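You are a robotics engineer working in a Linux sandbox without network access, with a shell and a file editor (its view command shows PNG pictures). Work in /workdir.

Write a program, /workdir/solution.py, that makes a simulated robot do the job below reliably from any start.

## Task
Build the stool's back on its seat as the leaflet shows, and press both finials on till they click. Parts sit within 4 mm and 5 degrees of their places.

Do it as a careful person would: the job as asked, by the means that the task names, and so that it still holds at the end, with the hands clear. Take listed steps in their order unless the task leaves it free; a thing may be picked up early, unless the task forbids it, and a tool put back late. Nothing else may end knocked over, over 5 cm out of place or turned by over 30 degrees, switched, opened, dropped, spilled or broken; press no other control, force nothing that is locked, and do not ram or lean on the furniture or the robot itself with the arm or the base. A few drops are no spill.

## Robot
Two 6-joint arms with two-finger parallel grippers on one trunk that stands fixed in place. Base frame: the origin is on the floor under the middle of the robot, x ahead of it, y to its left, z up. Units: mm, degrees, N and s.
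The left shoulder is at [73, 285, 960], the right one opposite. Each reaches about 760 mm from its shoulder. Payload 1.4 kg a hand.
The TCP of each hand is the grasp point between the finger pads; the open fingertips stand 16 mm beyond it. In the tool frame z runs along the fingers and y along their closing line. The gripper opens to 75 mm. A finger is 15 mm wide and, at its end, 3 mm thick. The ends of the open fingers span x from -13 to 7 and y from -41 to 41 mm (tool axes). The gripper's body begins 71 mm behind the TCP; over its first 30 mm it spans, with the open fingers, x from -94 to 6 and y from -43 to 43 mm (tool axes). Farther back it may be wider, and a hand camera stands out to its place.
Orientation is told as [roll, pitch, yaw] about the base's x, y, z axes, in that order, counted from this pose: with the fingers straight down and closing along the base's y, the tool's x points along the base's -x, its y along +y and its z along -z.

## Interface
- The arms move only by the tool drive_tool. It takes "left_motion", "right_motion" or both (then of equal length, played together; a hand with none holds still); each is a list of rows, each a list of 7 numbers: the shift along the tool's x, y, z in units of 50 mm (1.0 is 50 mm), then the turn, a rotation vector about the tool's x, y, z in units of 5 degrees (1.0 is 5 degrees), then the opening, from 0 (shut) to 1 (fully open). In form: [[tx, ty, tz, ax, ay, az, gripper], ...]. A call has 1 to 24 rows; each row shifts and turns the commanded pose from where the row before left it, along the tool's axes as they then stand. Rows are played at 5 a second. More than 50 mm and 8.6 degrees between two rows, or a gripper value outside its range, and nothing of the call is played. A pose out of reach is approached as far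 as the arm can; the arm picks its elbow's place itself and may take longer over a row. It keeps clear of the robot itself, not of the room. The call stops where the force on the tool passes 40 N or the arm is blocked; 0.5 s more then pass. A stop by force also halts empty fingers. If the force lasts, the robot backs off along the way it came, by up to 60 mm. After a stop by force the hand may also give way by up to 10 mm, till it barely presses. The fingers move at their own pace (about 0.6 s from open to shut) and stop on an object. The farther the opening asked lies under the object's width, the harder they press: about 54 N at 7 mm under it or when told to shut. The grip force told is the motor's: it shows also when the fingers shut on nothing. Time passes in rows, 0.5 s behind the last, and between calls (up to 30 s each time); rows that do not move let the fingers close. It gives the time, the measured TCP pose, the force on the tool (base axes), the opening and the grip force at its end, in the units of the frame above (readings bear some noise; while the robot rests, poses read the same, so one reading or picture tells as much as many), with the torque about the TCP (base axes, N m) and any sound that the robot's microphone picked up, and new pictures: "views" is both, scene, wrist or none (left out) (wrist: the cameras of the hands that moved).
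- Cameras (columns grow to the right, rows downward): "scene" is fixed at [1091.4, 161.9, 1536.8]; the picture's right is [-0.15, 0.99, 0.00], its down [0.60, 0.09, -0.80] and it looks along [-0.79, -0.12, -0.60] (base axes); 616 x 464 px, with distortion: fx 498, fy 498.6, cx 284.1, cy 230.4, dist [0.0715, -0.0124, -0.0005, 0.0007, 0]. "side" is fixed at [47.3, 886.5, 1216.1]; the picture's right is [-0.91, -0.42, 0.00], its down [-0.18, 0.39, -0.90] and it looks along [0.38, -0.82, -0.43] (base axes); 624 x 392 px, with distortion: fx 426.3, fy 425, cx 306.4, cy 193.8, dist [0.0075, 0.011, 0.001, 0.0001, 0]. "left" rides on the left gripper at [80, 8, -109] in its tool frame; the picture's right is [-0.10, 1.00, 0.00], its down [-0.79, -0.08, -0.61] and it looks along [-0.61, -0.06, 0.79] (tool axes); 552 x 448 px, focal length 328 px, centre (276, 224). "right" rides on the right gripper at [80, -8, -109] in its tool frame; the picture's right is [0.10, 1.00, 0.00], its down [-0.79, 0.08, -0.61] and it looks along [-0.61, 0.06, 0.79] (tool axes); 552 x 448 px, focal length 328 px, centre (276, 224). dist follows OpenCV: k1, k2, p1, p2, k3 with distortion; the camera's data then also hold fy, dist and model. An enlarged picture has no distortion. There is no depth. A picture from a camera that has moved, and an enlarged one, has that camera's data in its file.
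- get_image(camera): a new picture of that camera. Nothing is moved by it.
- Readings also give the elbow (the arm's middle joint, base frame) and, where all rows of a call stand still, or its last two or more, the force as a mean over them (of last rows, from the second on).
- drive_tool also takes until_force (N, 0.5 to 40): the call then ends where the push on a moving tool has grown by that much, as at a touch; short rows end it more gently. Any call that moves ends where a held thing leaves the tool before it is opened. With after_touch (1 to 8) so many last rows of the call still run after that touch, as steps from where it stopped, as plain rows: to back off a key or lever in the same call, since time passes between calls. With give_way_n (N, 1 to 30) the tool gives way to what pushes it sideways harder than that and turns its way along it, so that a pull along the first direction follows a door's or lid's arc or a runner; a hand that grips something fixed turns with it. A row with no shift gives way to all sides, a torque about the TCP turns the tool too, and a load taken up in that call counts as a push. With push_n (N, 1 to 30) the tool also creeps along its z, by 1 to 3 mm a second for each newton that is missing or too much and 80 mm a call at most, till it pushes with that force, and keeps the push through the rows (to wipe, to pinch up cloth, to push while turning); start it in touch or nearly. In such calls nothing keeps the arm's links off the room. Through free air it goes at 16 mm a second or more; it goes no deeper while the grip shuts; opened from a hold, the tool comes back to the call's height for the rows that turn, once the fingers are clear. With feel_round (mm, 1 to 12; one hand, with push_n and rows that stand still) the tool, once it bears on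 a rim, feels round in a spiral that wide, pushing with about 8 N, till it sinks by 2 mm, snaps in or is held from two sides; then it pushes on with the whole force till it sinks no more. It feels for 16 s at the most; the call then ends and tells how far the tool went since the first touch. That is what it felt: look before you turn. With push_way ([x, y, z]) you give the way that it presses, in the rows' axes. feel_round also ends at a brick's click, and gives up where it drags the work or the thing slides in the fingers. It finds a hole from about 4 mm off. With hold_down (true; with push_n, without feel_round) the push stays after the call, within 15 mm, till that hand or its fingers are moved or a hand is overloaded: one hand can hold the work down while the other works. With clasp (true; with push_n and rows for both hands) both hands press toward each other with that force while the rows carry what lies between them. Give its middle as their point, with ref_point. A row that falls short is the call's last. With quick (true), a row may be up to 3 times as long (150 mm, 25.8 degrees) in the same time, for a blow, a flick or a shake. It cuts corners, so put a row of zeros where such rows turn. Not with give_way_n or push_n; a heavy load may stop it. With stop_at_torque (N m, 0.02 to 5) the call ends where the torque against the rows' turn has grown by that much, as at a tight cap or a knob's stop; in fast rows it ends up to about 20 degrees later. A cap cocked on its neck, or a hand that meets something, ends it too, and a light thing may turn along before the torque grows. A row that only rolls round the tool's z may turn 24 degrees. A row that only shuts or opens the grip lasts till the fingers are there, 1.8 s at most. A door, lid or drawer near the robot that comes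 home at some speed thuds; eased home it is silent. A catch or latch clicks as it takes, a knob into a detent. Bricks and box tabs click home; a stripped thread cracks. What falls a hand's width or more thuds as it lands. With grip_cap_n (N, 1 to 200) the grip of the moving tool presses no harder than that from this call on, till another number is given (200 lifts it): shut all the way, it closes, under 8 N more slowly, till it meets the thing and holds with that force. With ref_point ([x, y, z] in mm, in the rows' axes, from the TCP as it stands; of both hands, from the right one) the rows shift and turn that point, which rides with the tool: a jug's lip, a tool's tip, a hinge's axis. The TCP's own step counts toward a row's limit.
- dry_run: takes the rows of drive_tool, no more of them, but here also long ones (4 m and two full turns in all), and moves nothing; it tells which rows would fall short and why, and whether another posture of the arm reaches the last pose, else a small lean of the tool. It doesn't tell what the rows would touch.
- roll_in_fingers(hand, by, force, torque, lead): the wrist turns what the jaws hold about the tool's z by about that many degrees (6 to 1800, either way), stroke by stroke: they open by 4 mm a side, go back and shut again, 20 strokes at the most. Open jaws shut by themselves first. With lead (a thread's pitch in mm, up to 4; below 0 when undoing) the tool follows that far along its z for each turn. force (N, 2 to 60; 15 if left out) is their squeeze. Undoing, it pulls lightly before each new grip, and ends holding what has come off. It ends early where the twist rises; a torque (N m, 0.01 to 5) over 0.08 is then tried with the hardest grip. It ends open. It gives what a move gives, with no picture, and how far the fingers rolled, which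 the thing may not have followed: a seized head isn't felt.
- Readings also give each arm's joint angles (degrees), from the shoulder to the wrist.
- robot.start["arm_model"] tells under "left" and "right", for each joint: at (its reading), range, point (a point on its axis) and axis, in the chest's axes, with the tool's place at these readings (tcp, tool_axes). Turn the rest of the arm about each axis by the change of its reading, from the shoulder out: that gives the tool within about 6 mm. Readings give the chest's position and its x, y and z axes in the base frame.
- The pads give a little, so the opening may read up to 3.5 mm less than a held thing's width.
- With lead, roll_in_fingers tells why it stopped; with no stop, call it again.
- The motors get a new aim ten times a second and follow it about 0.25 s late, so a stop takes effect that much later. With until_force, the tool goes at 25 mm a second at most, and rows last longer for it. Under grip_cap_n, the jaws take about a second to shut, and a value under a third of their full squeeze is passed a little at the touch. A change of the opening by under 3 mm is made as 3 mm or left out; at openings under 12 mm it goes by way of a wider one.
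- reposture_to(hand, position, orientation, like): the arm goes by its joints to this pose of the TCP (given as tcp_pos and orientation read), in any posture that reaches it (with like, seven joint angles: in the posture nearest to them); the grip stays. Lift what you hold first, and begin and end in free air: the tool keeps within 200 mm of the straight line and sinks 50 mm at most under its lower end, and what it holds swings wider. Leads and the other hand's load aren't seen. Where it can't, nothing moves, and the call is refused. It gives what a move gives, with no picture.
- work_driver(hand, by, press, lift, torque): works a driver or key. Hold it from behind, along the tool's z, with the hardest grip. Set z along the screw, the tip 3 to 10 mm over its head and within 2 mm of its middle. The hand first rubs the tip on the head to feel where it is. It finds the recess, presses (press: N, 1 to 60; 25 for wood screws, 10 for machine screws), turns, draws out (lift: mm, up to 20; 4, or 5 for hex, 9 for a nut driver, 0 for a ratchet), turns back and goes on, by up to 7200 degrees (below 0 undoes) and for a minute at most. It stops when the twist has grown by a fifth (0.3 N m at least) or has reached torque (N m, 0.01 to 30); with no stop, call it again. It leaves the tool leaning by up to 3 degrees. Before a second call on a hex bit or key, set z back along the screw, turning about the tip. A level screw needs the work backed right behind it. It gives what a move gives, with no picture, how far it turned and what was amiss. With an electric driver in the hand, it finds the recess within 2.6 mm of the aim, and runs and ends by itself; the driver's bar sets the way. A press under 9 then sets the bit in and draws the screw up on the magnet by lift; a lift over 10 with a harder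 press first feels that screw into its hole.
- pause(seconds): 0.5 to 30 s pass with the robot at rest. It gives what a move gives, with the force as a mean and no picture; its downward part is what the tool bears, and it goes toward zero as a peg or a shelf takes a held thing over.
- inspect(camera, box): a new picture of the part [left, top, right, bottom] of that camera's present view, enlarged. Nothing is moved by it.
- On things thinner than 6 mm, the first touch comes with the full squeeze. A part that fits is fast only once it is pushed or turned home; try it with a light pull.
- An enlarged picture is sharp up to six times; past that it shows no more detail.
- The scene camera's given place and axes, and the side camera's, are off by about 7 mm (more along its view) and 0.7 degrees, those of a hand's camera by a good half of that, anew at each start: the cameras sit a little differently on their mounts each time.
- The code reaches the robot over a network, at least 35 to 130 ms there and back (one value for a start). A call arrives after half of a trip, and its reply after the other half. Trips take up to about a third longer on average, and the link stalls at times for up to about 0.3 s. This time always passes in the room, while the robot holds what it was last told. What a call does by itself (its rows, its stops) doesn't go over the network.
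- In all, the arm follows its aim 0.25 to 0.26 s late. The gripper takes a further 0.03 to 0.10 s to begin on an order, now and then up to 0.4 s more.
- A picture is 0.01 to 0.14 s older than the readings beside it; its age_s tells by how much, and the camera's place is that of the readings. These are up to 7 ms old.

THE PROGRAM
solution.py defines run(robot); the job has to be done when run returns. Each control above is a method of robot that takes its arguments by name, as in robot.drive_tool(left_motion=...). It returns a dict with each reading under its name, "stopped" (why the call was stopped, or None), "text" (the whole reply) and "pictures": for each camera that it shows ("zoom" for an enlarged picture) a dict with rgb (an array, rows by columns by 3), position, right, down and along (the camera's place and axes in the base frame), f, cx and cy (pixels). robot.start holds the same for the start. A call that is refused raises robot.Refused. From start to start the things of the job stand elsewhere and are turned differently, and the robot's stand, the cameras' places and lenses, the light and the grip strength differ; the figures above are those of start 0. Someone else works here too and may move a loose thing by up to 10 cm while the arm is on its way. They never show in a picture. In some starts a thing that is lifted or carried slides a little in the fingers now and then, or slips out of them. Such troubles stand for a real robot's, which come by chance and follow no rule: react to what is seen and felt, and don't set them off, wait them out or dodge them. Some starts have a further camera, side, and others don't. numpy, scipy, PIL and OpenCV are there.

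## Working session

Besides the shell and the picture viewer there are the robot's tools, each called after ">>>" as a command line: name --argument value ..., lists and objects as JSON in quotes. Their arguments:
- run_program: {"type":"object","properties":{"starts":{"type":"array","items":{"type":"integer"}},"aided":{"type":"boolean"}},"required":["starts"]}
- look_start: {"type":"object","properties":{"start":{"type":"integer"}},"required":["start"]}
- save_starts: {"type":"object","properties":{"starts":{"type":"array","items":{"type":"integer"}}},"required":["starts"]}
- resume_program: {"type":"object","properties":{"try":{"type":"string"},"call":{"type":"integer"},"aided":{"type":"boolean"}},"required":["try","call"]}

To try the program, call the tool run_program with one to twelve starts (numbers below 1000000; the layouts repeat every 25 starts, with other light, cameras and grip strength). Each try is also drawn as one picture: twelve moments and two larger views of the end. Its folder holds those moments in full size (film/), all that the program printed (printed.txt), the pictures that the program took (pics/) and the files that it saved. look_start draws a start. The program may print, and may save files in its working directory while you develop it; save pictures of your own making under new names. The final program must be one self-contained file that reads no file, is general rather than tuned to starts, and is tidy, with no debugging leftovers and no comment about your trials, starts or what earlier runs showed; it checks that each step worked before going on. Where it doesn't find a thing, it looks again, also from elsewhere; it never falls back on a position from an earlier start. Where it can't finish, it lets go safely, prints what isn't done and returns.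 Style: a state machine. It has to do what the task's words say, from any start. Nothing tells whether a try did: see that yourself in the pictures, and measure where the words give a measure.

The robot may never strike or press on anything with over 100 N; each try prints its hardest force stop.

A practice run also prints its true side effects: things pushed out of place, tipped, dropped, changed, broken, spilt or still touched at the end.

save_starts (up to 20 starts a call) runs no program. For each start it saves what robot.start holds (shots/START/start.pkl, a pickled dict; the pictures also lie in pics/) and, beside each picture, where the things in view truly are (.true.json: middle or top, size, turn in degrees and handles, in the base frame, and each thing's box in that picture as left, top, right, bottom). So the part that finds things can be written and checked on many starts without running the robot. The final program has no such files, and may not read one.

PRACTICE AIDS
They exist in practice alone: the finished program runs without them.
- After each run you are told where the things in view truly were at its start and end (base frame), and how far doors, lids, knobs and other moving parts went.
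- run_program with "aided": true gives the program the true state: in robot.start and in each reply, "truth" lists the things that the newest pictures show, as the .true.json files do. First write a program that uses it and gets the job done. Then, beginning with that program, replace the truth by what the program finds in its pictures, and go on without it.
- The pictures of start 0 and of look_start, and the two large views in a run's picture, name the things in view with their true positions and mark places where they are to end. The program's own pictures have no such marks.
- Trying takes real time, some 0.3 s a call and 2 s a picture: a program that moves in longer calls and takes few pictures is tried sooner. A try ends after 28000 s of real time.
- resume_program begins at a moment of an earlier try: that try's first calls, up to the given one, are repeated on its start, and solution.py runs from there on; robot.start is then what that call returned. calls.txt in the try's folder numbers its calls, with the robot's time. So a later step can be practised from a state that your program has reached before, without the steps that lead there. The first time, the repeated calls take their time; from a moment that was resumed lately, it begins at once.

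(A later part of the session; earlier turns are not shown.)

>>> run_program --starts '[200,201,202,203,204,205,206,207,208,209,210,211]'

```text
start 200: the program ran to its end; ended at 1083 s after 463 calls; force stops 0; side effects: none; picture: runs/029_start200/film.png
truly, at the start (base frame, mm): back post middle [475.0, -340.0, 842.0], turned -90.0 degrees; spindle middle [405.0, -200.0, 827.0], turned -90.0 degrees; spindle middle [335.0, -270.0, 827.0], turned -90.0 degrees; spindle middle [405.0, -270.0, 827.0], turned -90.0 degrees; spindle middle [405.0, -340.0, 827.0], turned -90.0 degrees; spindle middle [475.0, -270.0, 827.0], turned -90.0 degrees; spindle middle [335.0, -200.0, 827.0], turned -90.0 degrees; back post middle [475.0, -200.0, 842.0], turned -90.0 degrees; back rail middle [357.0, 369.0, 756.0], turned 154.0 degrees; ball finial middle [417.0, -463.0, 754.0], turned -75.0 degrees; ball finial middle [231.0, -309.0, 754.0], turned 82.0 degrees; stool seat middle [358.0, 50.0, 754.0], turned -90.0 degrees
truly, at the end (base frame, mm): back post middle [400.0, -73.0, 845.0], turned -80.0 degrees; spindle middle [466.0, 114.0, 830.0], turned 0.0 degrees; spindle middle [481.0, 27.0, 830.0], turned -88.0 degrees; spindle middle [466.0, -15.0, 830.0], turned -30.0 degrees; spindle middle [481.0, 72.0, 830.0], turned -36.0 degrees; spindle middle [438.0, -49.0, 830.0], turned -62.0 degrees; spindle middle [438.0, 149.0, 830.0], turned -53.0 degrees; back post middle [400.0, 172.0, 845.0], turned -103.0 degrees; back rail middle [439.0, 50.0, 914.0], turned -90.0 degrees; ball finial middle [400.0, -73.0, 949.0], turned -116.0 degrees; ball finial middle [400.0, 172.0, 949.0], turned 12.0 degrees; leaflet middle [660.0,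 316.0, 873.0], turned -86.0 degrees; stool seat middle [358.0, 50.0, 754.0], turned -90.0 degrees
END #463 t=1083 placed 11

start 201: the program ran to its end; ended at 1249 s after 492 calls; force stops 0; side effects: none; picture: runs/029_start201/film.png
truly, at the start (base frame, mm): back post middle [575.0, -390.0, 842.0], turned -90.0 degrees; spindle middle [505.0, -250.0, 827.0], turned -90.0 degrees; spindle middle [435.0, -320.0, 827.0], turned -90.0 degrees; spindle middle [505.0, -320.0, 827.0], turned -90.0 degrees; spindle middle [505.0, -390.0, 827.0], turned -90.0 degrees; spindle middle [575.0, -320.0, 827.0], turned -90.0 degrees; spindle middle [435.0, -250.0, 827.0], turned -90.0 degrees; back post middle [575.0, -250.0, 842.0], turned -90.0 degrees; back rail middle [453.0, 358.0, 756.0], turned 3.0 degrees; ball finial middle [535.0, -198.0, 754.0], turned 47.0 degrees; ball finial middle [303.0, -199.0, 754.0], turned -33.0 degrees; stool seat middle [458.0, 0.0, 754.0], turned -90.0 degrees
truly, at the end (base frame, mm): back post middle [500.0, -122.0, 845.0], turned -81.0 degrees; spindle middle [580.0, -22.0, 830.0], turned -41.0 degrees; spindle middle [537.0, 99.0, 830.0], turned -32.0 degrees; spindle middle [580.0, 22.0, 830.0], turned 1.0 degrees; spindle middle [565.0, -64.0, 830.0], turned -40.0 degrees; spindle middle [537.0, -99.0, 830.0], turned -58.0 degrees; spindle middle [565.0, 65.0, 830.0], turned -16.0 degrees; back post middle [500.0, 123.0, 845.0], turned -37.0 degrees; back rail middle [539.0, 0.0, 914.0], turned -90.0 degrees; ball finial middle [500.0, -122.0, 949.0], turned -178.0 degrees; ball finial middle [500.0, 123.0, 949.0], turned 58.0 degrees
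the finial is not where it was | END #492 t=1249 placed 11

start 202: the program ran to its end; ended at 1089 s after 473 calls; force stops 0; side effects: none; picture: runs/029_start202/film.png
truly, at the start (base frame, mm): back post middle [525.0, -290.0, 842.0], turned -90.0 degrees; spindle middle [455.0, -150.0, 827.0], turned -90.0 degrees; spindle middle [385.0, -220.0, 827.0], turned -90.0 degrees; spindle middle [455.0, -220.0, 827.0], turned -90.0 degrees; spindle middle [455.0, -290.0, 827.0], turned -90.0 degrees; spindle middle [525.0, -220.0, 827.0], turned -90.0 degrees; spindle middle [385.0, -150.0, 827.0], turned -90.0 degrees; back post middle [525.0, -150.0, 842.0], turned -90.0 degrees; back rail middle [452.0, 400.0, 756.0], turned -1.0 degrees; ball finial middle [372.0, -104.0, 754.0], turned 152.0 degrees; ball finial middle [368.0, -387.0, 754.0], turned 148.0 degrees; stool seat middle [408.0, 100.0, 754.0], turned -90.0 degrees
truly, at the end (base frame, mm): back post middle [450.0, -22.0, 845.0], turned -65.0 degrees; spindle middle [530.0, 122.0, 830.0], turned -24.0 degrees; spindle middle [530.0, 78.0, 830.0], turned -23.0 degrees; spindle middle [516.0, 36.0, 830.0], turned -59.0 degrees; spindle middle [515.0, 164.0, 830.0], turned -8.0 degrees; spindle middle [488.0, 1.0, 830.0], turned -61.0 degrees; spindle middle [487.0, 199.0, 830.0], turned -51.0 degrees; back post middle [450.0, 222.0, 845.0], turned -96.0 degrees; back rail middle [489.0, 100.0, 914.0], turned -90.0 degrees; ball finial middle [450.0, -22.0, 949.0], turned -3.0 degrees; ball finial middle [450.0, 222.0, 949.0], turned -59.0 degrees; stool seat middle [408.0, 100.0, 754.0], turned -90.0 degrees
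END #473 t=1089 placed 11

start 203: the program ran to its end; ended at 1125 s after 472 calls; force stops 0; side effects: none; picture: runs/029_start203/film.png
truly, at the start (base frame, mm): back post middle [575.0, -390.0, 842.0], turned -90.0 degrees; spindle middle [505.0, -250.0, 827.0], turned -90.0 degrees; spindle middle [435.0, -320.0, 827.0], turned -90.0 degrees; spindle middle [505.0, -320.0, 827.0], turned -90.0 degrees; spindle middle [505.0, -390.0, 827.0], turned -90.0 degrees; spindle middle [575.0, -320.0, 827.0], turned -90.0 degrees; spindle middle [435.0, -250.0, 827.0], turned -90.0 degrees; back post middle [575.0, -250.0, 842.0], turned -90.0 degrees; back rail middle [472.0, 368.0, 756.0], turned -50.0 degrees; ball finial middle [486.0, -494.0, 754.0], turned -106.0 degrees; ball finial middle [329.0, -254.0, 754.0], turned 154.0 degrees; stool seat middle [458.0, 0.0, 754.0], turned -90.0 degrees
truly, at the end (base frame, mm): back post middle [500.0, 122.0, 845.0], turned -91.0 degrees; spindle middle [565.0, 64.0, 830.0], turned -37.0 degrees; spindle middle [580.0, 22.0, 830.0], turned -12.0 degrees; spindle middle [580.0, -22.0, 830.0], turned -33.0 degrees; spindle middle [565.0, -64.0, 830.0], turned -40.0 degrees; spindle middle [537.0, -99.0, 830.0], turned -68.0 degrees; spindle middle [537.0, 99.0, 830.0], turned -73.0 degrees; back post middle [500.0, -122.0, 845.0], turned -46.0 degrees; back rail middle [539.0, 0.0, 914.0], turned -90.0 degrees; ball finial middle [500.0, -122.0, 949.0], turned 59.0 degrees; ball finial middle [500.0, 122.0, 949.0], turned -120.0 degrees
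END #472 t=1125 placed 11

start 204: the program ran to its end; ended at 1017 s after 435 calls; force stops 0; side effects: none; picture: runs/029_start204/film.png
truly, at the start (base frame, mm): back post middle [575.0, -290.0, 842.0], turned -90.0 degrees; spindle middle [505.0, -150.0, 827.0], turned -90.0 degrees; spindle middle [435.0, -220.0, 827.0], turned -90.0 degrees; spindle middle [505.0, -220.0, 827.0], turned -90.0 degrees; spindle middle [505.0, -290.0, 827.0], turned -90.0 degrees; spindle middle [575.0, -220.0, 827.0], turned -90.0 degrees; spindle middle [435.0, -150.0, 827.0], turned -90.0 degrees; back post middle [575.0, -150.0, 842.0], turned -90.0 degrees; back rail middle [440.0, 503.0, 756.0], turned -49.0 degrees; ball finial middle [444.0, -101.0, 754.0], turned 126.0 degrees; ball finial middle [336.0, -176.0, 754.0], turned 83.0 degrees; stool seat middle [458.0, 100.0, 754.0], turned -90.0 degrees
truly, at the end (base frame, mm): back post middle [499.0, -22.0, 845.0], turned -60.0 degrees; spindle middle [565.0, 36.0, 830.0], turned -78.0 degrees; spindle middle [580.0, 122.0, 830.0], turned -56.0 degrees; spindle middle [580.0, 78.0, 830.0], turned -48.0 degrees; spindle middle [565.0, 164.0, 830.0], turned -37.0 degrees; spindle middle [537.0, 1.0, 830.0], turned -67.0 degrees; spindle middle [537.0, 199.0, 830.0], turned -66.0 degrees; back post middle [499.0, 222.0, 845.0], turned -73.0 degrees; back rail middle [539.0, 100.0, 914.0], turned -90.0 degrees; ball finial middle [500.0, 222.0, 949.0], turned 101.0 degrees; ball finial middle [499.0, -22.0, 949.0], turned -139.0 degrees; stool seat middle [458.0, 100.0, 754.0], turned -90.0 degrees
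END #435 t=1016 placed 11

start 205: the program ran to its end; ended at 1127 s after 476 calls; force stops 0; side effects: none; picture: runs/029_start205/film.png
truly, at the start (base frame, mm): back post middle [475.0, -340.0, 842.0], turned -90.0 degrees; spindle middle [405.0, -200.0, 827.0], turned -90.0 degrees; spindle middle [335.0, -270.0, 827.0], turned -90.0 degrees; spindle middle [405.0, -270.0, 827.0], turned -90.0 degrees; spindle middle [405.0, -340.0, 827.0], turned -90.0 degrees; spindle middle [475.0, -270.0, 827.0], turned -90.0 degrees; spindle middle [335.0, -200.0, 827.0], turned -90.0 degrees; back post middle [475.0, -200.0, 842.0], turned -90.0 degrees; back rail middle [429.0, 371.0, 756.0], turned -36.0 degrees; ball finial middle [557.0, -9.0, 754.0], turned 156.0 degrees; ball finial middle [210.0, -198.0, 754.0], turned -105.0 degrees; stool seat middle [357.0, 50.0, 754.0], turned -90.0 degrees
truly, at the end (base frame, mm): back post middle [400.0, -72.0, 845.0], turned -60.0 degrees; spindle middle [465.0, 114.0, 830.0], turned 0.0 degrees; spindle middle [480.0, 28.0, 830.0], turned 8.0 degrees; spindle middle [465.0, -14.0, 830.0], turned -29.0 degrees; spindle middle [480.0, 72.0, 830.0], turned -24.0 degrees; spindle middle [437.0, -49.0, 830.0], turned -61.0 degrees; spindle middle [437.0, 149.0, 830.0], turned -55.0 degrees; back post middle [399.0, 172.0, 845.0], turned -111.0 degrees; back rail middle [439.0, 50.0, 914.0], turned -90.0 degrees; ball finial middle [400.0, 172.0, 949.0], turned -10.0 degrees; ball finial middle [400.0, -72.0, 949.0], turned 6.0 degrees; stool seat middle [357.0, 50.0, 754.0], turned -90.0 degrees; leaflet middle [721.0, 444.0, 873.0], turned -87.0 degrees
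END #476 t=1127 placed 11

start 206: the program ran to its end; ended at 1084 s after 468 calls; force stops 0; side effects: none; picture: runs/029_start206/film.png
truly, at the start (base frame, mm): back post middle [525.0, -340.0, 842.0], turned -90.0 degrees; spindle middle [455.0, -200.0, 827.0], turned -90.0 degrees; spindle middle [385.0, -270.0, 827.0], turned -90.0 degrees; spindle middle [455.0, -270.0, 827.0], turned -90.0 degrees; spindle middle [455.0, -340.0, 827.0], turned -90.0 degrees; spindle middle [525.0, -270.0, 827.0], turned -90.0 degrees; spindle middle [385.0, -200.0, 827.0], turned -90.0 degrees; back post middle [525.0, -200.0, 842.0], turned -90.0 degrees; back rail middle [493.0, 378.0, 756.0], turned 119.0 degrees; ball finial middle [509.0, -430.0, 754.0], turned 25.0 degrees; ball finial middle [338.0, -332.0, 754.0], turned -116.0 degrees; stool seat middle [408.0, 50.0, 754.0], turned -90.0 degrees
truly, at the end (base frame, mm): back post middle [450.0, -73.0, 845.0], turned -72.0 degrees; spindle middle [530.0, 72.0, 830.0], turned -18.0 degrees; spindle middle [530.0, 28.0, 830.0], turned -14.0 degrees; spindle middle [515.0, -14.0, 830.0], turned -53.0 degrees; spindle middle [487.0, 149.0, 830.0], turned -44.0 degrees; spindle middle [487.0, -49.0, 830.0], turned -60.0 degrees; spindle middle [515.0, 114.0, 830.0], turned 11.0 degrees; back post middle [450.0, 172.0, 845.0], turned -89.0 degrees; back rail middle [489.0, 50.0, 914.0], turned -90.0 degrees; ball finial middle [450.0, -73.0, 949.0], turned -83.0 degrees; ball finial middle [450.0, 173.0, 949.0], turned 78.0 degrees; stool seat middle [408.0, 50.0, 754.0], turned -90.0 degrees
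END #468 t=1084 placed 11

start 207: the program ran to its end; ended at 1701 s after 650 calls; force stops 0; side effects: ws finial0 on the floor; picture: runs/029_start207/film.png
truly, at the start (base frame, mm): back post middle [525.0, -290.0, 842.0], turned -90.0 degrees; spindle middle [455.0, -150.0, 827.0], turned -90.0 degrees; spindle middle [385.0, -220.0, 827.0], turned -90.0 degrees; spindle middle [455.0, -220.0, 827.0], turned -90.0 degrees; spindle middle [455.0, -290.0, 827.0], turned -90.0 degrees; spindle middle [525.0, -220.0, 827.0], turned -90.0 degrees; spindle middle [385.0, -150.0, 827.0], turned -90.0 degrees; back post middle [525.0, -150.0, 842.0], turned -90.0 degrees; back rail middle [392.0, 428.0, 756.0], turned 172.0 degrees; ball finial middle [470.0, -417.0, 754.0], turned -144.0 degrees; ball finial middle [620.0, -3.0, 754.0], turned 55.0 degrees; stool seat middle [408.0, 100.0, 754.0], turned -90.0 degrees
truly, at the end (base frame, mm): back post middle [450.0, -22.0, 845.0], turned -65.0 degrees; spindle middle [515.0, 36.0, 830.0], turned -78.0 degrees; spindle middle [530.0, 122.0, 830.0], turned -58.0 degrees; spindle middle [530.0, 78.0, 830.0], turned -53.0 degrees; spindle middle [515.0, 164.0, 830.0], turned -37.0 degrees; spindle middle [488.0, 1.0, 830.0], turned -61.0 degrees; spindle middle [487.0, 199.0, 830.0], turned -51.0 degrees; back post middle [450.0, 222.0, 845.0], turned -85.0 degrees; back rail middle [489.0, 100.0, 914.0], turned -90.0 degrees; ball finial middle [538.0, 807.0, 14.0], turned 142.0 degrees; ball finial middle [450.0, 222.0, 949.0], turned -28.0 degrees; stool seat middle [408.0, 100.0, 754.0], turned -90.0 degrees
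the rail is not seen in front of the hand | the left arm has not arrived | the left finial does not go in |   SOUND 463 heard thud, thud, thud | the finial is not where it was | a finial was not found | GIVE_UP #646 t=1693  | not done: right finial | END #650 t=1701 placed 10

start 208: the program ran to its end; ended at 1255 s after 523 calls; force stops 0; side effects: none; picture: runs/029_start208/film.png
truly, at the start (base frame, mm): back post middle [625.0, -440.0, 842.0], turned -90.0 degrees; spindle middle [555.0, -300.0, 827.0], turned -90.0 degrees; spindle middle [485.0, -370.0, 827.0], turned -90.0 degrees; spindle middle [555.0, -370.0, 827.0], turned -90.0 degrees; spindle middle [555.0, -440.0, 827.0], turned -90.0 degrees; spindle middle [625.0, -370.0, 827.0], turned -90.0 degrees; spindle middle [485.0, -300.0, 827.0], turned -90.0 degrees; back post middle [625.0, -300.0, 842.0], turned -90.0 degrees; back rail middle [487.0, 306.0, 756.0], turned 130.0 degrees; ball finial middle [436.0, -314.0, 754.0], turned 160.0 degrees; ball finial middle [336.0, -304.0, 754.0], turned 57.0 degrees; stool seat middle [508.0, -50.0, 754.0], turned -90.0 degrees
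truly, at the end (base frame, mm): back post middle [550.0, -172.0, 845.0], turned -78.0 degrees; spindle middle [630.0, -28.0, 830.0], turned -24.0 degrees; spindle middle [615.0, 14.0, 830.0], turned -29.0 degrees; spindle middle [630.0, -72.0, 830.0], turned -30.0 degrees; spindle middle [615.0, -114.0, 830.0], turned -35.0 degrees; spindle middle [587.0, -149.0, 830.0], turned -65.0 degrees; spindle middle [587.0, 49.0, 830.0], turned -57.0 degrees; back post middle [550.0, 72.0, 845.0], turned -45.0 degrees; back rail middle [589.0, -50.0, 914.0], turned -90.0 degrees; ball finial middle [550.0, -172.0, 949.0], turned 136.0 degrees; ball finial middle [550.0, 72.0, 949.0], turned -124.0 degrees
the right finial does not go in | END #523 t=1255 placed 11

start 209: the program ran to its end; ended at 1038 s after 471 calls; force stops 0; side effects: none; picture: runs/029_start209/film.png
truly, at the start (base frame, mm): back post middle [525.0, -290.0, 842.0], turned -90.0 degrees; spindle middle [455.0, -150.0, 827.0], turned -90.0 degrees; spindle middle [385.0, -220.0, 827.0], turned -90.0 degrees; spindle middle [455.0, -220.0, 827.0], turned -90.0 degrees; spindle middle [455.0, -290.0, 827.0], turned -90.0 degrees; spindle middle [525.0, -220.0, 827.0], turned -90.0 degrees; spindle middle [385.0, -150.0, 827.0], turned -90.0 degrees; back post middle [525.0, -150.0, 842.0], turned -90.0 degrees; back rail middle [388.0, 466.0, 756.0], turned -97.0 degrees; ball finial middle [603.0, -206.0, 754.0], turned 69.0 degrees; ball finial middle [603.0, -381.0, 754.0], turned 15.0 degrees; stool seat middle [408.0, 100.0, 754.0], turned -90.0 degrees
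truly, at the end (base frame, mm): back post middle [450.0, -22.0, 845.0], turned -67.0 degrees; spindle middle [530.0, 122.0, 830.0], turned -23.0 degrees; spindle middle [530.0, 78.0, 830.0], turned -26.0 degrees; spindle middle [515.0, 36.0, 830.0], turned -60.0 degrees; spindle middle [515.0, 164.0, 830.0], turned -8.0 degrees; spindle middle [487.0, 1.0, 830.0], turned -60.0 degrees; spindle middle [487.0, 199.0, 830.0], turned -49.0 degrees; back post middle [450.0, 222.0, 845.0], turned -102.0 degrees; back rail middle [489.0, 100.0, 914.0], turned -90.0 degrees; ball finial middle [450.0, 222.0, 949.0], turned -17.0 degrees; ball finial middle [450.0, -23.0, 949.0], turned -64.0 degrees; stool seat middle [407.0, 100.0, 754.0], turned -90.0 degrees; leaflet middle [699.0, 505.0, 873.0], turned -103.0 degrees
the rail is not seen in front of the hand | the right arm has not arrived | END #471 t=1038 placed 11

start 210: the program ran to its end; ended at 622 s after 300 calls; force stops 0; side effects: none; picture: runs/029_start210/film.png
truly, at the start (base frame, mm): back post middle [575.0, -340.0, 842.0], turned -90.0 degrees; spindle middle [505.0, -200.0, 827.0], turned -90.0 degrees; spindle middle [435.0, -270.0, 827.0], turned -90.0 degrees; spindle middle [505.0, -270.0, 827.0], turned -90.0 degrees; spindle middle [505.0, -340.0, 827.0], turned -90.0 degrees; spindle middle [575.0, -270.0, 827.0], turned -90.0 degrees; spindle middle [435.0, -200.0, 827.0], turned -90.0 degrees; back post middle [575.0, -200.0, 842.0], turned -90.0 degrees; back rail middle [505.0, 364.0, 756.0], turned 166.0 degrees; ball finial middle [663.0, -455.0, 754.0], turned 136.0 degrees; ball finial middle [336.0, -181.0, 754.0], turned 66.0 degrees; stool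 seat middle [458.0, 50.0, 754.0], turned -90.0 degrees
truly, at the end (base frame, mm): back post middle [575.0, -340.0, 842.0], turned -90.0 degrees; spindle middle [565.0, -14.0, 830.0], turned -65.0 degrees; spindle middle [580.0, 72.0, 830.0], turned -32.0 degrees; spindle middle [580.0, 28.0, 830.0], turned -48.0 degrees; spindle middle [565.0, 114.0, 830.0], turned -33.0 degrees; spindle middle [537.0, -49.0, 830.0], turned -68.0 degrees; spindle middle [537.0, 149.0, 830.0], turned -46.0 degrees; back post middle [507.0, 124.0, 781.0], turned 101.0 degrees; back rail middle [505.0, 364.0, 756.0], turned 166.0 degrees; ball finial middle [663.0, -455.0, 754.0], turned 136.0 degrees; ball finial middle [336.0, -181.0, 754.0], turned 66.0 degrees; stool seat middle [457.0, 50.0, 754.0], turned -90.0 degrees
STOPPED 216 stopped in row 19 (left hand): the held thing left the tool; the commanded pose is now the measure |   SOUND 216 heard thud | the left arm was stopped: stopped in row 19 (left hand): the held thing left the tool; the commanded pose is n | no way was found to move a post | no way was found to move a post | no way was found to move a post | no way was found to move a post | no way was found to move a post | no way was found to move a post | no way was found to move a post | no way was found to move a post | no way was found to move a post | no way was found to move a post | no way was found to move a post | GIVE_UP #298 t=616  | not done: left post, right post, rail, left finial, right finial | END #300 t=622 placed 6

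start 211: the program ran to its end; ended at 1068 s after 462 calls; force stops 0; side effects: none; picture: runs/029_start211/film.png
truly, at the start (base frame, mm): back post middle [575.0, -290.0, 842.0], turned -90.0 degrees; spindle middle [505.0, -150.0, 827.0], turned -90.0 degrees; spindle middle [435.0, -220.0, 827.0], turned -90.0 degrees; spindle middle [505.0, -220.0, 827.0], turned -90.0 degrees; spindle middle [505.0, -290.0, 827.0], turned -90.0 degrees; spindle middle [575.0, -220.0, 827.0], turned -90.0 degrees; spindle middle [435.0, -150.0, 827.0], turned -90.0 degrees; back post middle [575.0, -150.0, 842.0], turned -90.0 degrees; back rail middle [506.0, 460.0, 756.0], turned 62.0 degrees; ball finial middle [344.0, -97.0, 754.0], turned 144.0 degrees; ball finial middle [707.0, -106.0, 754.0], turned -47.0 degrees; stool seat middle [458.0, 100.0, 754.0], turned -90.0 degrees
truly, at the end (base frame, mm): back post middle [500.0, -22.0, 845.0], turned -71.0 degrees; spindle middle [565.0, 36.0, 830.0], turned -66.0 degrees; spindle middle [580.0, 122.0, 830.0], turned -27.0 degrees; spindle middle [580.0, 78.0, 830.0], turned -48.0 degrees; spindle middle [565.0, 164.0, 830.0], turned -41.0 degrees; spindle middle [537.0, 1.0, 830.0], turned -67.0 degrees; spindle middle [537.0, 199.0, 830.0], turned -44.0 degrees; back post middle [500.0, 222.0, 845.0], turned -65.0 degrees; back rail middle [539.0, 100.0, 914.0], turned -90.0 degrees; ball finial middle [500.0, 222.0, 949.0], turned 175.0 degrees; ball finial middle [500.0, -22.0, 949.0], turned -102.0 degrees; stool seat middle [458.0, 100.0, 754.0], turned -90.0 degrees
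END #462 t=1068 placed 11
```

```bash
cd /workdir; grep -n "" runs/029_start207/trace.txt | awk -F: '/TAKE.*rail/{p=1} p' | cut -c1-170 | head -130
```

```text
186:TAKE #281 t=605 left rail no. 9 at [-10.4 334.  -13.8] cost 27 tilt 40 head -7 -> (array([-20., 375., -12.]), 0)
187:   fit rail #284 l [ 18.1 421.6 -26.3] moved [14.7 -0.1  2.6] lean 0.6@-87 yaw -98.9 q 0.19
188:the rail is not seen in front of the hand
189:RECOVER #284 t=610 
190:LOOK #285 t=612 
191:   fit rail #291 ll [ 62.5 408.3 -29.6] moved [ 60.5 -13.5  -0. ] lean 0.3@-38 yaw -98.1 q 0.94
192:LOOK #291 t=620 
193:   fit rail #297 ll [ 62.1 408.3 -29.7] moved [-0.4 -0.  -0. ] lean 0.1@-60 yaw -98.0 q 0.92
194:TAKE #297 t=629 left rail no. 9 at [ 49.8 320.5 -13.8] cost 27 tilt 0 head -17 -> (array([-20., 335., -12.]), 0)
195:   fit rail #300 l [ 61.1 406.4 -29.9] moved [ 0.8 -2.1 -0.2] lean 0.1@-60 yaw -96.8 q 0.76
196:   approach left 1 miss [ 0.7 -0.1  0.5] bias [ 0.   0.   0.1 -0.   0.1 -0.1]
197:SET_DOWN #304 t=645 
198:   release: off [ 1.5 -0.  -0.2] lean 0.2@-46 yaw 44.5 F [-0.4 -0.6  2.3] w 30.5
199:LOOK #309 t=658 
200:   fit rail #315 ll [-82.1 282.4 -28.8] moved [ 5.8  4.1 -0.3] lean 1.2@-68 yaw 40.0 q 0.93
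201:TAKE #315 t=668 left rail no. 9 at [-14.2 339.1 -12.3] cost 7 tilt 24 head -19 -> rail
202:   fit rail #318 l [-84.8 280.  -29.7] moved [-3.2 -1.8 -0.8] lean 0.9@-78 yaw 40.5 q 0.88
203:   approach left 1 miss [ 0.5 -1.  -0.1] bias [-0.1 -0.1  0.2 -0.2  0.  -0.3]
204:LINE_UP #322 t=684 
205:   fit group #328 l [ 0.3 -1.4  1.5] moved [ 0.3 -1.8  1.4] lean 0.2@87 yaw -0.3 q 0.78
206:   fit group #328 r [ 1.2 -0.7 -3. ] moved [ 1.3 -0.2 -3.1] lean 0.2@61 yaw 0.2 q 0.95
207:   fit rail #328 lr [  8.4  -2.2 203.2] moved [ 6.2 -2.7  1.1] lean 1.2@-83 yaw 1.6 q 0.61
208:   fit rail #328 lr [  8.1  -1.3 200.6] moved [5.4 1.2 0.6] lean 1.8@-130 yaw 3.7 q 0.61
209:   approach left 3 miss [ 0.6  1.3 -0.1] [1.  1.3 0.1] bias [ 0.2 -0.8  1.  -0.6 -0.2  0.5]
210:   fit group #333 l [-0.9 -2.6  2.4] moved [-1.1 -3.2  2.7] lean 0.3@122 yaw -0.5 q 0.89
211:   fit group #333 r [ 1.8  0.2 -3.7] moved [ 1.4  0.2 -3.1] lean 0.4@-145 yaw 0.2 q 0.91
212:   fit rail #333 lr [  0.1   1.8 178.7] moved [-0.6  0.9 -2. ] lean 0.4@23 yaw 0.2 q 0.70
213:LOWER #333 t=708 
214:   sink: tcp off [ 0.4  0.7 -0.8] turn [-0.1  0.5  0.4] F [ 5.8 -1.   4.7] w 30.5
215:CHECK #334 t=714 
216:   release: off [ 0.8  0.6 -0.5] lean 0.5@11 yaw 0.3 F [ 5.8 -1.   4.7] w 30.5
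217:   fit group #338 l [-0.4 -1.   0.8] moved [-0.4 -1.1  0.8] lean 0.1@100 yaw -0.1 q 0.92
218:   fit group #338 r [ 0.5 -0.8 -1.6] moved [ 0.7 -0.9 -1.8] lean 0.2@1 yaw -0.0 q 0.92
219:   fit rail #338 lr [ -0.2  -0.  129.8] moved [-0.2  0.3 -0.1] lean 0.1@133 yaw 0.2 q 0.79
220:LOOK #338 t=719 
221:the left arm has not arrived
222:RECOVER #344 t=732 
223:LOOK #345 t=734 
224:   fit finial #353 l [235.8 -89.8 -17.2] moved [-0.1 -0.8  0. ] lean 79.0@-133 yaw -133.1 q 0.51
225:   fit finial #353 r [226.8 -93.5 -17.2] moved [-0.9 -0.9  0. ] lean 79.0@-130 yaw -130.2 q 0.94
226:TAKE #353 t=749 right finial no. 10 at [ 213.2 -109.9  -13. ] cost 30 tilt 48 head 69 -> (array([-112., -105.,   22.]), 0)
227:   fit finial #356 r [227.4 -91.2 -17.2] moved [2.6 0.5 0. ] lean 79.0@-122 yaw -122.5 q 0.94
228:   approach right 3 miss [1.7 0.2 2.1] bias [ 0.2  0.9 -1.7  0.6 -0.1  0.1]
229:SET_DOWN #362 t=798 
230:   release: off [-4.3  9.6  2.6] lean 4.3@-59 yaw 113.8 F [-3.6 -2.9  5.7] w 28.9
231:LOOK #370 t=818 
232:   fit finial #378 l [-109.1 -109.6    0. ] moved [ 0.3 -0.5  0. ] lean 0.0@0 yaw 0.1 q 0.86
233:   fit finial #378 l [-114.  -111.1    0. ] moved [0.6 0.7 0. ] lean 0.0@0 yaw 0.1 q 0.85
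234:TAKE #378 t=833 left finial no. 10 at [-109.1 -109.6   22. ] cost 4 tilt 15 head -52 -> left finial
235:   fit finial #381 l [-111.4 -108.9    2.8] moved [-2.3  0.7  2.8] lean 0.0@0 yaw 0.1 q 0.82
236:   approach left 2 miss [1.  0.2 0.9] bias [ 0.2 -0.2  0.1 -0.2  0.2  0. ]
237:LINE_UP #386 t=857 
238:   fit group #392 l [-1.5  0.5 -0.4] moved [-1.4  0.5 -0.6] lean 0.3@-58 yaw 0.1 q 0.82
239:   fit group #392 l [1.1 0.5 0.1] moved [1.1 0.5 0.1] lean 0.0@0 yaw 0.0 q 0.72
240:   fit group #392 r [2.3 0.3 0.3] moved [2.3 0.3 0.3] lean 0.1@109 yaw -0.1 q 0.80
241:   fit group #392 r [0.5 0.9 0.2] moved [0.5 0.9 0.2] lean 0.0@0 yaw 0.0 q 0.88
242:   fit finial #392 lr [ 48.9 120.  197.1] moved [-1.9 -1.   0.6] lean 2.1@154 yaw -8.1 q 0.81
243:   fit finial #392 lr [ 49.  119.8 196.9] moved [-2.  -1.1  0.4] lean 3.0@151 yaw -8.1 q 0.81
244:   approach left 2 miss [0.5 0.4 0.3] bias [ 0.1 -0.5  0.5 -0.3  0.2  0.2]
245:   fit group #396 l [-0.1  0.2 -1. ] moved [-0.6 -0.2 -0.4] lean 0.5@-143 yaw -0.1 q 0.81
246:   fit group #396 l [2.2 0.7 0.1] moved [2.2 0.7 0.1] lean 0.0@0 yaw 0.0 q 0.84
247:   fit group #396 r [ 2.  -0.3  0.9] moved [ 1.9 -0.5  1.1] lean 0.1@-169 yaw -0.1 q 0.71
248:   fit group #396 r [ 0.3  0.4 -0.2] moved [ 0.3  0.4 -0.2] lean 0.0@0 yaw 0.0 q 0.71
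249:   fit finial #396 lr [ 48.5 123.4 180. ] moved [ 0.2  0.3 -0.3] lean 1.9@12 yaw -7.6 q 0.87
250:LOWER #396 t=876 
251:   sink: tcp off [ 2.7 -0.1 11.3] turn [-0.5 -2.2  0.1] F [ 4.1 -0.3  8.1] w 28.1
252:the left finial does not go in
253:RECOVER #399 t=884 
254:LINE_UP #401 t=887 
255:   fit group #407 l [-0.6  1.8 -3. ] moved [-0.9  2.3 -2.6] lean 0.5@-115 yaw 0.7 q 0.83
256:   fit group #407 l [3.8 0.3 0.4] moved [3.8 0.3 0.4] lean 0.0@0 yaw 0.0 q 0.69
257:   fit group #407 r [ 3.1 -0.4  2.5] moved [ 3.1 -0.3  2.5] lean 0.1@98 yaw -0.0 q 0.77
258:   fit group #407 r [0.8 1.4 0.5] moved [0.8 1.4 0.5] lean 0.0@0 yaw 0.0 q 0.71
259:   fit finial #407 lr [ 46.5 125.  198.4] moved [0.9 0.5 0.8] lean 2.7@-8 yaw -14.6 q 0.74
260:   fit finial #407 lr [ 46.6 125.  198.3] moved [0.9 0.8 0.7] lean 2.6@6 yaw -14.6 q 0.77
261:   approach left 1 miss [ 0.2  0.5 -1.6] bias [ 0.1 -0.2  0.   0.1  0.1  0. ]
262:   fit group #410 l [-0.2  1.7 -1.6] moved [-0.5  2.5 -1.2] lean 0.3@-129 yaw 0.6 q 0.82
263:   fit group #410 l [2.3 0.2 0.2] moved [2.3 0.2 0.2] lean 0.0@0 yaw 0.0 q 0.85
264:   fit group #410 r [4.6 0.9 1.7] moved [4.4 0.8 1.9] lean 0.1@158 yaw -0.1 q 0.79
265:   fit group #410 r [1.4 1.8 0.5] moved [1.4 1.8 0.5] lean 0.0@0 yaw 0.0 q 0.69
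266:   fit finial #410 lr [ 49.9 123.2 177.8] moved [ 0.4  0.2 -0.6] lean 2.7@157 yaw -14.8 q 0.76
267:   approach left 1 miss [-0.   0.3 -0.1] bias [ 0.1 -0.2  0.1  0.   0.1  0.1]
268:   fit group #413 l [-0.5  1.  -1.8] moved [-0.9  1.6 -1.3] lean 0.3@-157 yaw 0.4 q 0.83
269:   fit group #413 l [1.  0.1 0.1] moved [1.  0.1 0.1] lean 0.0@0 yaw 0.0 q 0.76
270:   fit group #413 r [4.4 0.2 1.7] moved [4.4 0.4 1.8] lean 0.1@109 yaw -0.0 q 0.76
271:   fit group #413 r [1.2 1.6 0.8] moved [1.2 1.6 0.8] lean 0.0@0 yaw 0.0 q 0.67
272:   fit finial #413 lr [ 48.5 123.5 179.7] moved [ 0.   0.3 -0.2] lean 0.3@-142 yaw -15.2 q 0.65
273:   fit finial #413 lr [ 48.3 123.6 179.6] moved [ 0.2  0.3 -0.2] lean 0.7@-42 yaw -15.2 q 0.66
274:LOWER #413 t=904 
275:   sink: tcp off [ 0.7 -0.6  1.3] turn [ 0.1  0.1 -0.1] F [0.7 0.  3.8] w 28.1
276:PRESS #414 t=908 
277:   lean 10 tcp [-1.1  0.4 -2.2] turn [-0.   0.4 -0. ] F [-1.4 -0.2 11.1] w 28.1
278:  SOUND 416 heard snap
279:   lean 14 tcp [-2.2 -0.6 -3.6] turn [-0.2  0.8 -0.1] F [-2.3  0.5 14. ] w 28.1
280:   lean 0 tcp [-1.3 -0.1 -0.9] turn [-0.2  0.4 -0.1] F [-0.2 -0.3  0.9] w 28.1
281:   release: off [-0.6 -0.7  0.4] lean 0.5@16 yaw -15.2 F [-0.2 -0.3  0.9] w 28.1
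282:LOOK #419 t=920 
283:   fit finial #425 r [  47.2 -535.2  -17.2] moved [-0.2  0.2  0. ] lean 79.0@36 yaw 36.1 q 0.92
284:   fit finial #425 r [  48.6 -535.   -17.2] moved [1.2 0.7 0. ] lean 79.0@37 yaw 37.1 q 0.93
285:TAKE #425 t=930 right finial no. 11 at [  65.9 -521.9  -13. ] cost 34 tilt -14 head 37 -> (array([-112.,  -35.,   22.]), 0)
286:   fit finial #428 r [  45.9 -534.3  -17.3] moved [-2.7  0.7 -0.1] lean 79.0@37 yaw 37.1 q 0.92
287:   approach right 2 miss [ 0.  -0.5  0.3] bias [ 0.1  0.3 -0.5  0.4 -0.1  0.1]
288:SET_DOWN #433 t=959 
289:   release: off [-1.  12.6  1.7] lean 3.3@-121 yaw 76.9 F [-1.3 -2.   5.1] w 28.9
290:LOOK #440 t=978 
291:   fit finial #448 l [-83.6  -0.6  10.8] moved [2.3 3.  0. ] lean 79.0@-120 yaw -120.6 q 0.68
292:   fit finial #448 l [-87.1  -1.8  10.8] moved [1.8 0.5 0. ] lean 79.0@-117 yaw -117.6 q 0.71
293:TAKE #448 t=992 left finial no. 11 at [-92.5 -12.3  15. ] cost 25 tilt 39 head -114 -> (array([-112.,  105.,   22.]), 0)
294:   fit finial #451 l [-104.5  -31.6   10.1] moved [-2.9  0.3 -0.7] lean 79.0@65 yaw 65.2 q 0.93
295:   approach left 2 miss [-0.7  1.2  0.5] bias [ 0.5 -0.1  0.2 -0.6  0.3  0.2]
296:SET_DOWN #456 t=1030 
297:   release: off [-1.8  3.9  3.2] lean 2.0@-73 yaw -90.7 F [-1.1  1.1  5.1] w 28.9
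298:  SOUND 463 heard thud, thud, thud
299:LOOK #463 t=1048 
300:   fit finial #469 l [-94.9 124.1  -0. ] moved [-0.4  0.2  0. ] lean 0.0@0 yaw -0.2 q 0.00
301:   fit finial #469 l [-113.4   79.1   -0. ] moved [-0.4 -0.   0. ] lean 0.0@0 yaw -0.8 q 0.00
302:the finial is not where it was
303:RECOVER #469 t=1059 
304:SEARCH #470 t=1080 
305:SEARCH #473 t=1084 
306:LOOK #476 t=1100 
307:   fit finial #482 r [-228.1 -483.7  -28. ] moved [-1.2 -1.   0. ] lean 0.0@0 yaw -0.7 q 0.00
308:   fit finial #482 r [-234.9 -452.1  -28. ] moved [-0.9  0.3  0. ] lean 0.0@0 yaw -0.8 q 0.00
309:SEARCH #482 t=1114 
310:SEARCH #485 t=1124 
311:SEARCH #488 t=1142 
312:SEARCH #491 t=1152 
313:SEARCH #494 t=1157 
314:SEARCH #497 t=1173 
315:SEARCH #502 t=1185 
```

```bash
cd /workdir && awk '/TAKE.*post/{p=1} p' runs/029_start210/trace.txt | cut -c1-170 | head -40
```

```text
TAKE #205 t=436 left post no. 2 at [ 119.5 -253.8   76.2] cost 9 tilt 65 head -22 -> left post
   fit group #210 l [8.8 4.9 3.5] moved [9.  5.6 6.2] lean 0.5@131 yaw 0.1 q 0.87
   fit post #210 l [ 129.1 -248.5  -17.3] moved [-0.   0.1 -0.1] lean 0.5@143 yaw 0.1 q 0.82
   approach left 2 miss [-1.  -0.9  0.8] bias [-0.1  0.2 -0.2  0.2  0.   0.3]
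LINE_UP #215 t=463 
STOPPED 216 stopped in row 19 (left hand): the held thing left the tool; the commanded pose is now the measured one
  SOUND 216 heard thud
the left arm was stopped: stopped in row 19 (left hand): the held thing left the tool; the commanded pose is now the measured one
RECOVER #216 t=468 
SEARCH #219 t=474 
LOOK #222 t=479 
   fit post #228 ll [-37.6  56.9  14.9] moved [17.8  2.1  0.1] lean 91.0@10 yaw -168.6 q 0.86
   fit post #228 ll [138.7  88.7   9. ] moved [-1.  -2.2 -1.2] lean 88.4@-169 yaw -169.8 q 0.69
no way was found to move a post
RECOVER #228 t=490 
LOOK #229 t=494 
   fit post #235 ll [-37.2  56.3  15.9] moved [0.2 0.5 1. ] lean 91.0@11 yaw -167.9 q 0.85
   fit post #235 ll [136.7  91.7  10.3] moved [-20.4  -3.2   0.4] lean 88.1@-168 yaw -169.7 q 0.71
no way was found to move a post
RECOVER #235 t=504 
LOOK #236 t=507 
   fit post #242 ll [-38.2  56.5  13.8] moved [-0.9  0.1 -0.4] lean 90.1@11 yaw -153.2 q 0.87
   fit post #242 ll [129.5  90.3  14.5] moved [-27.9  -4.9   0.4] lean 90.0@-168 yaw 88.7 q 0.71
no way was found to move a post
RECOVER #242 t=515 
LOOK #243 t=519 
   fit post #249 ll [-37.7  56.5  13.9] moved [ 0.6 -0.5 -0.9] lean 90.7@10 yaw -167.7 q 0.87
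   fit post #249 ll [140.1  90.7  11.4] moved [-16.5  -3.9  -1.2] lean 89.4@-169 yaw -170.3 q 0.69
no way was found to move a post
RECOVER #249 t=528 
LOOK #250 t=531 
   fit post #256 ll [-38.3  56.   13.9] moved [-0.8  0.7  1.3] lean 89.9@11 yaw -2.6 q 0.86
   fit post #256 ll [139.3  91.5  12.2] moved [-17.8  -3.    0.7] lean 89.2@-168 yaw -170.4 q 0.72
no way was found to move a post
RECOVER #256 t=541 
LOOK #257 t=545 
   fit post #263 ll [-37.8  56.4  13.3] moved [ 0.6  0.  -0.2] lean 89.7@11 yaw 7.4 q 0.87
   fit post #263 ll [139.2  92.8  14.8] moved [-16.9  -3.3  -0.2] lean 90.6@-168 yaw 13.8 q 0.70
no way was found to move a post
RECOVER #263 t=553 
```

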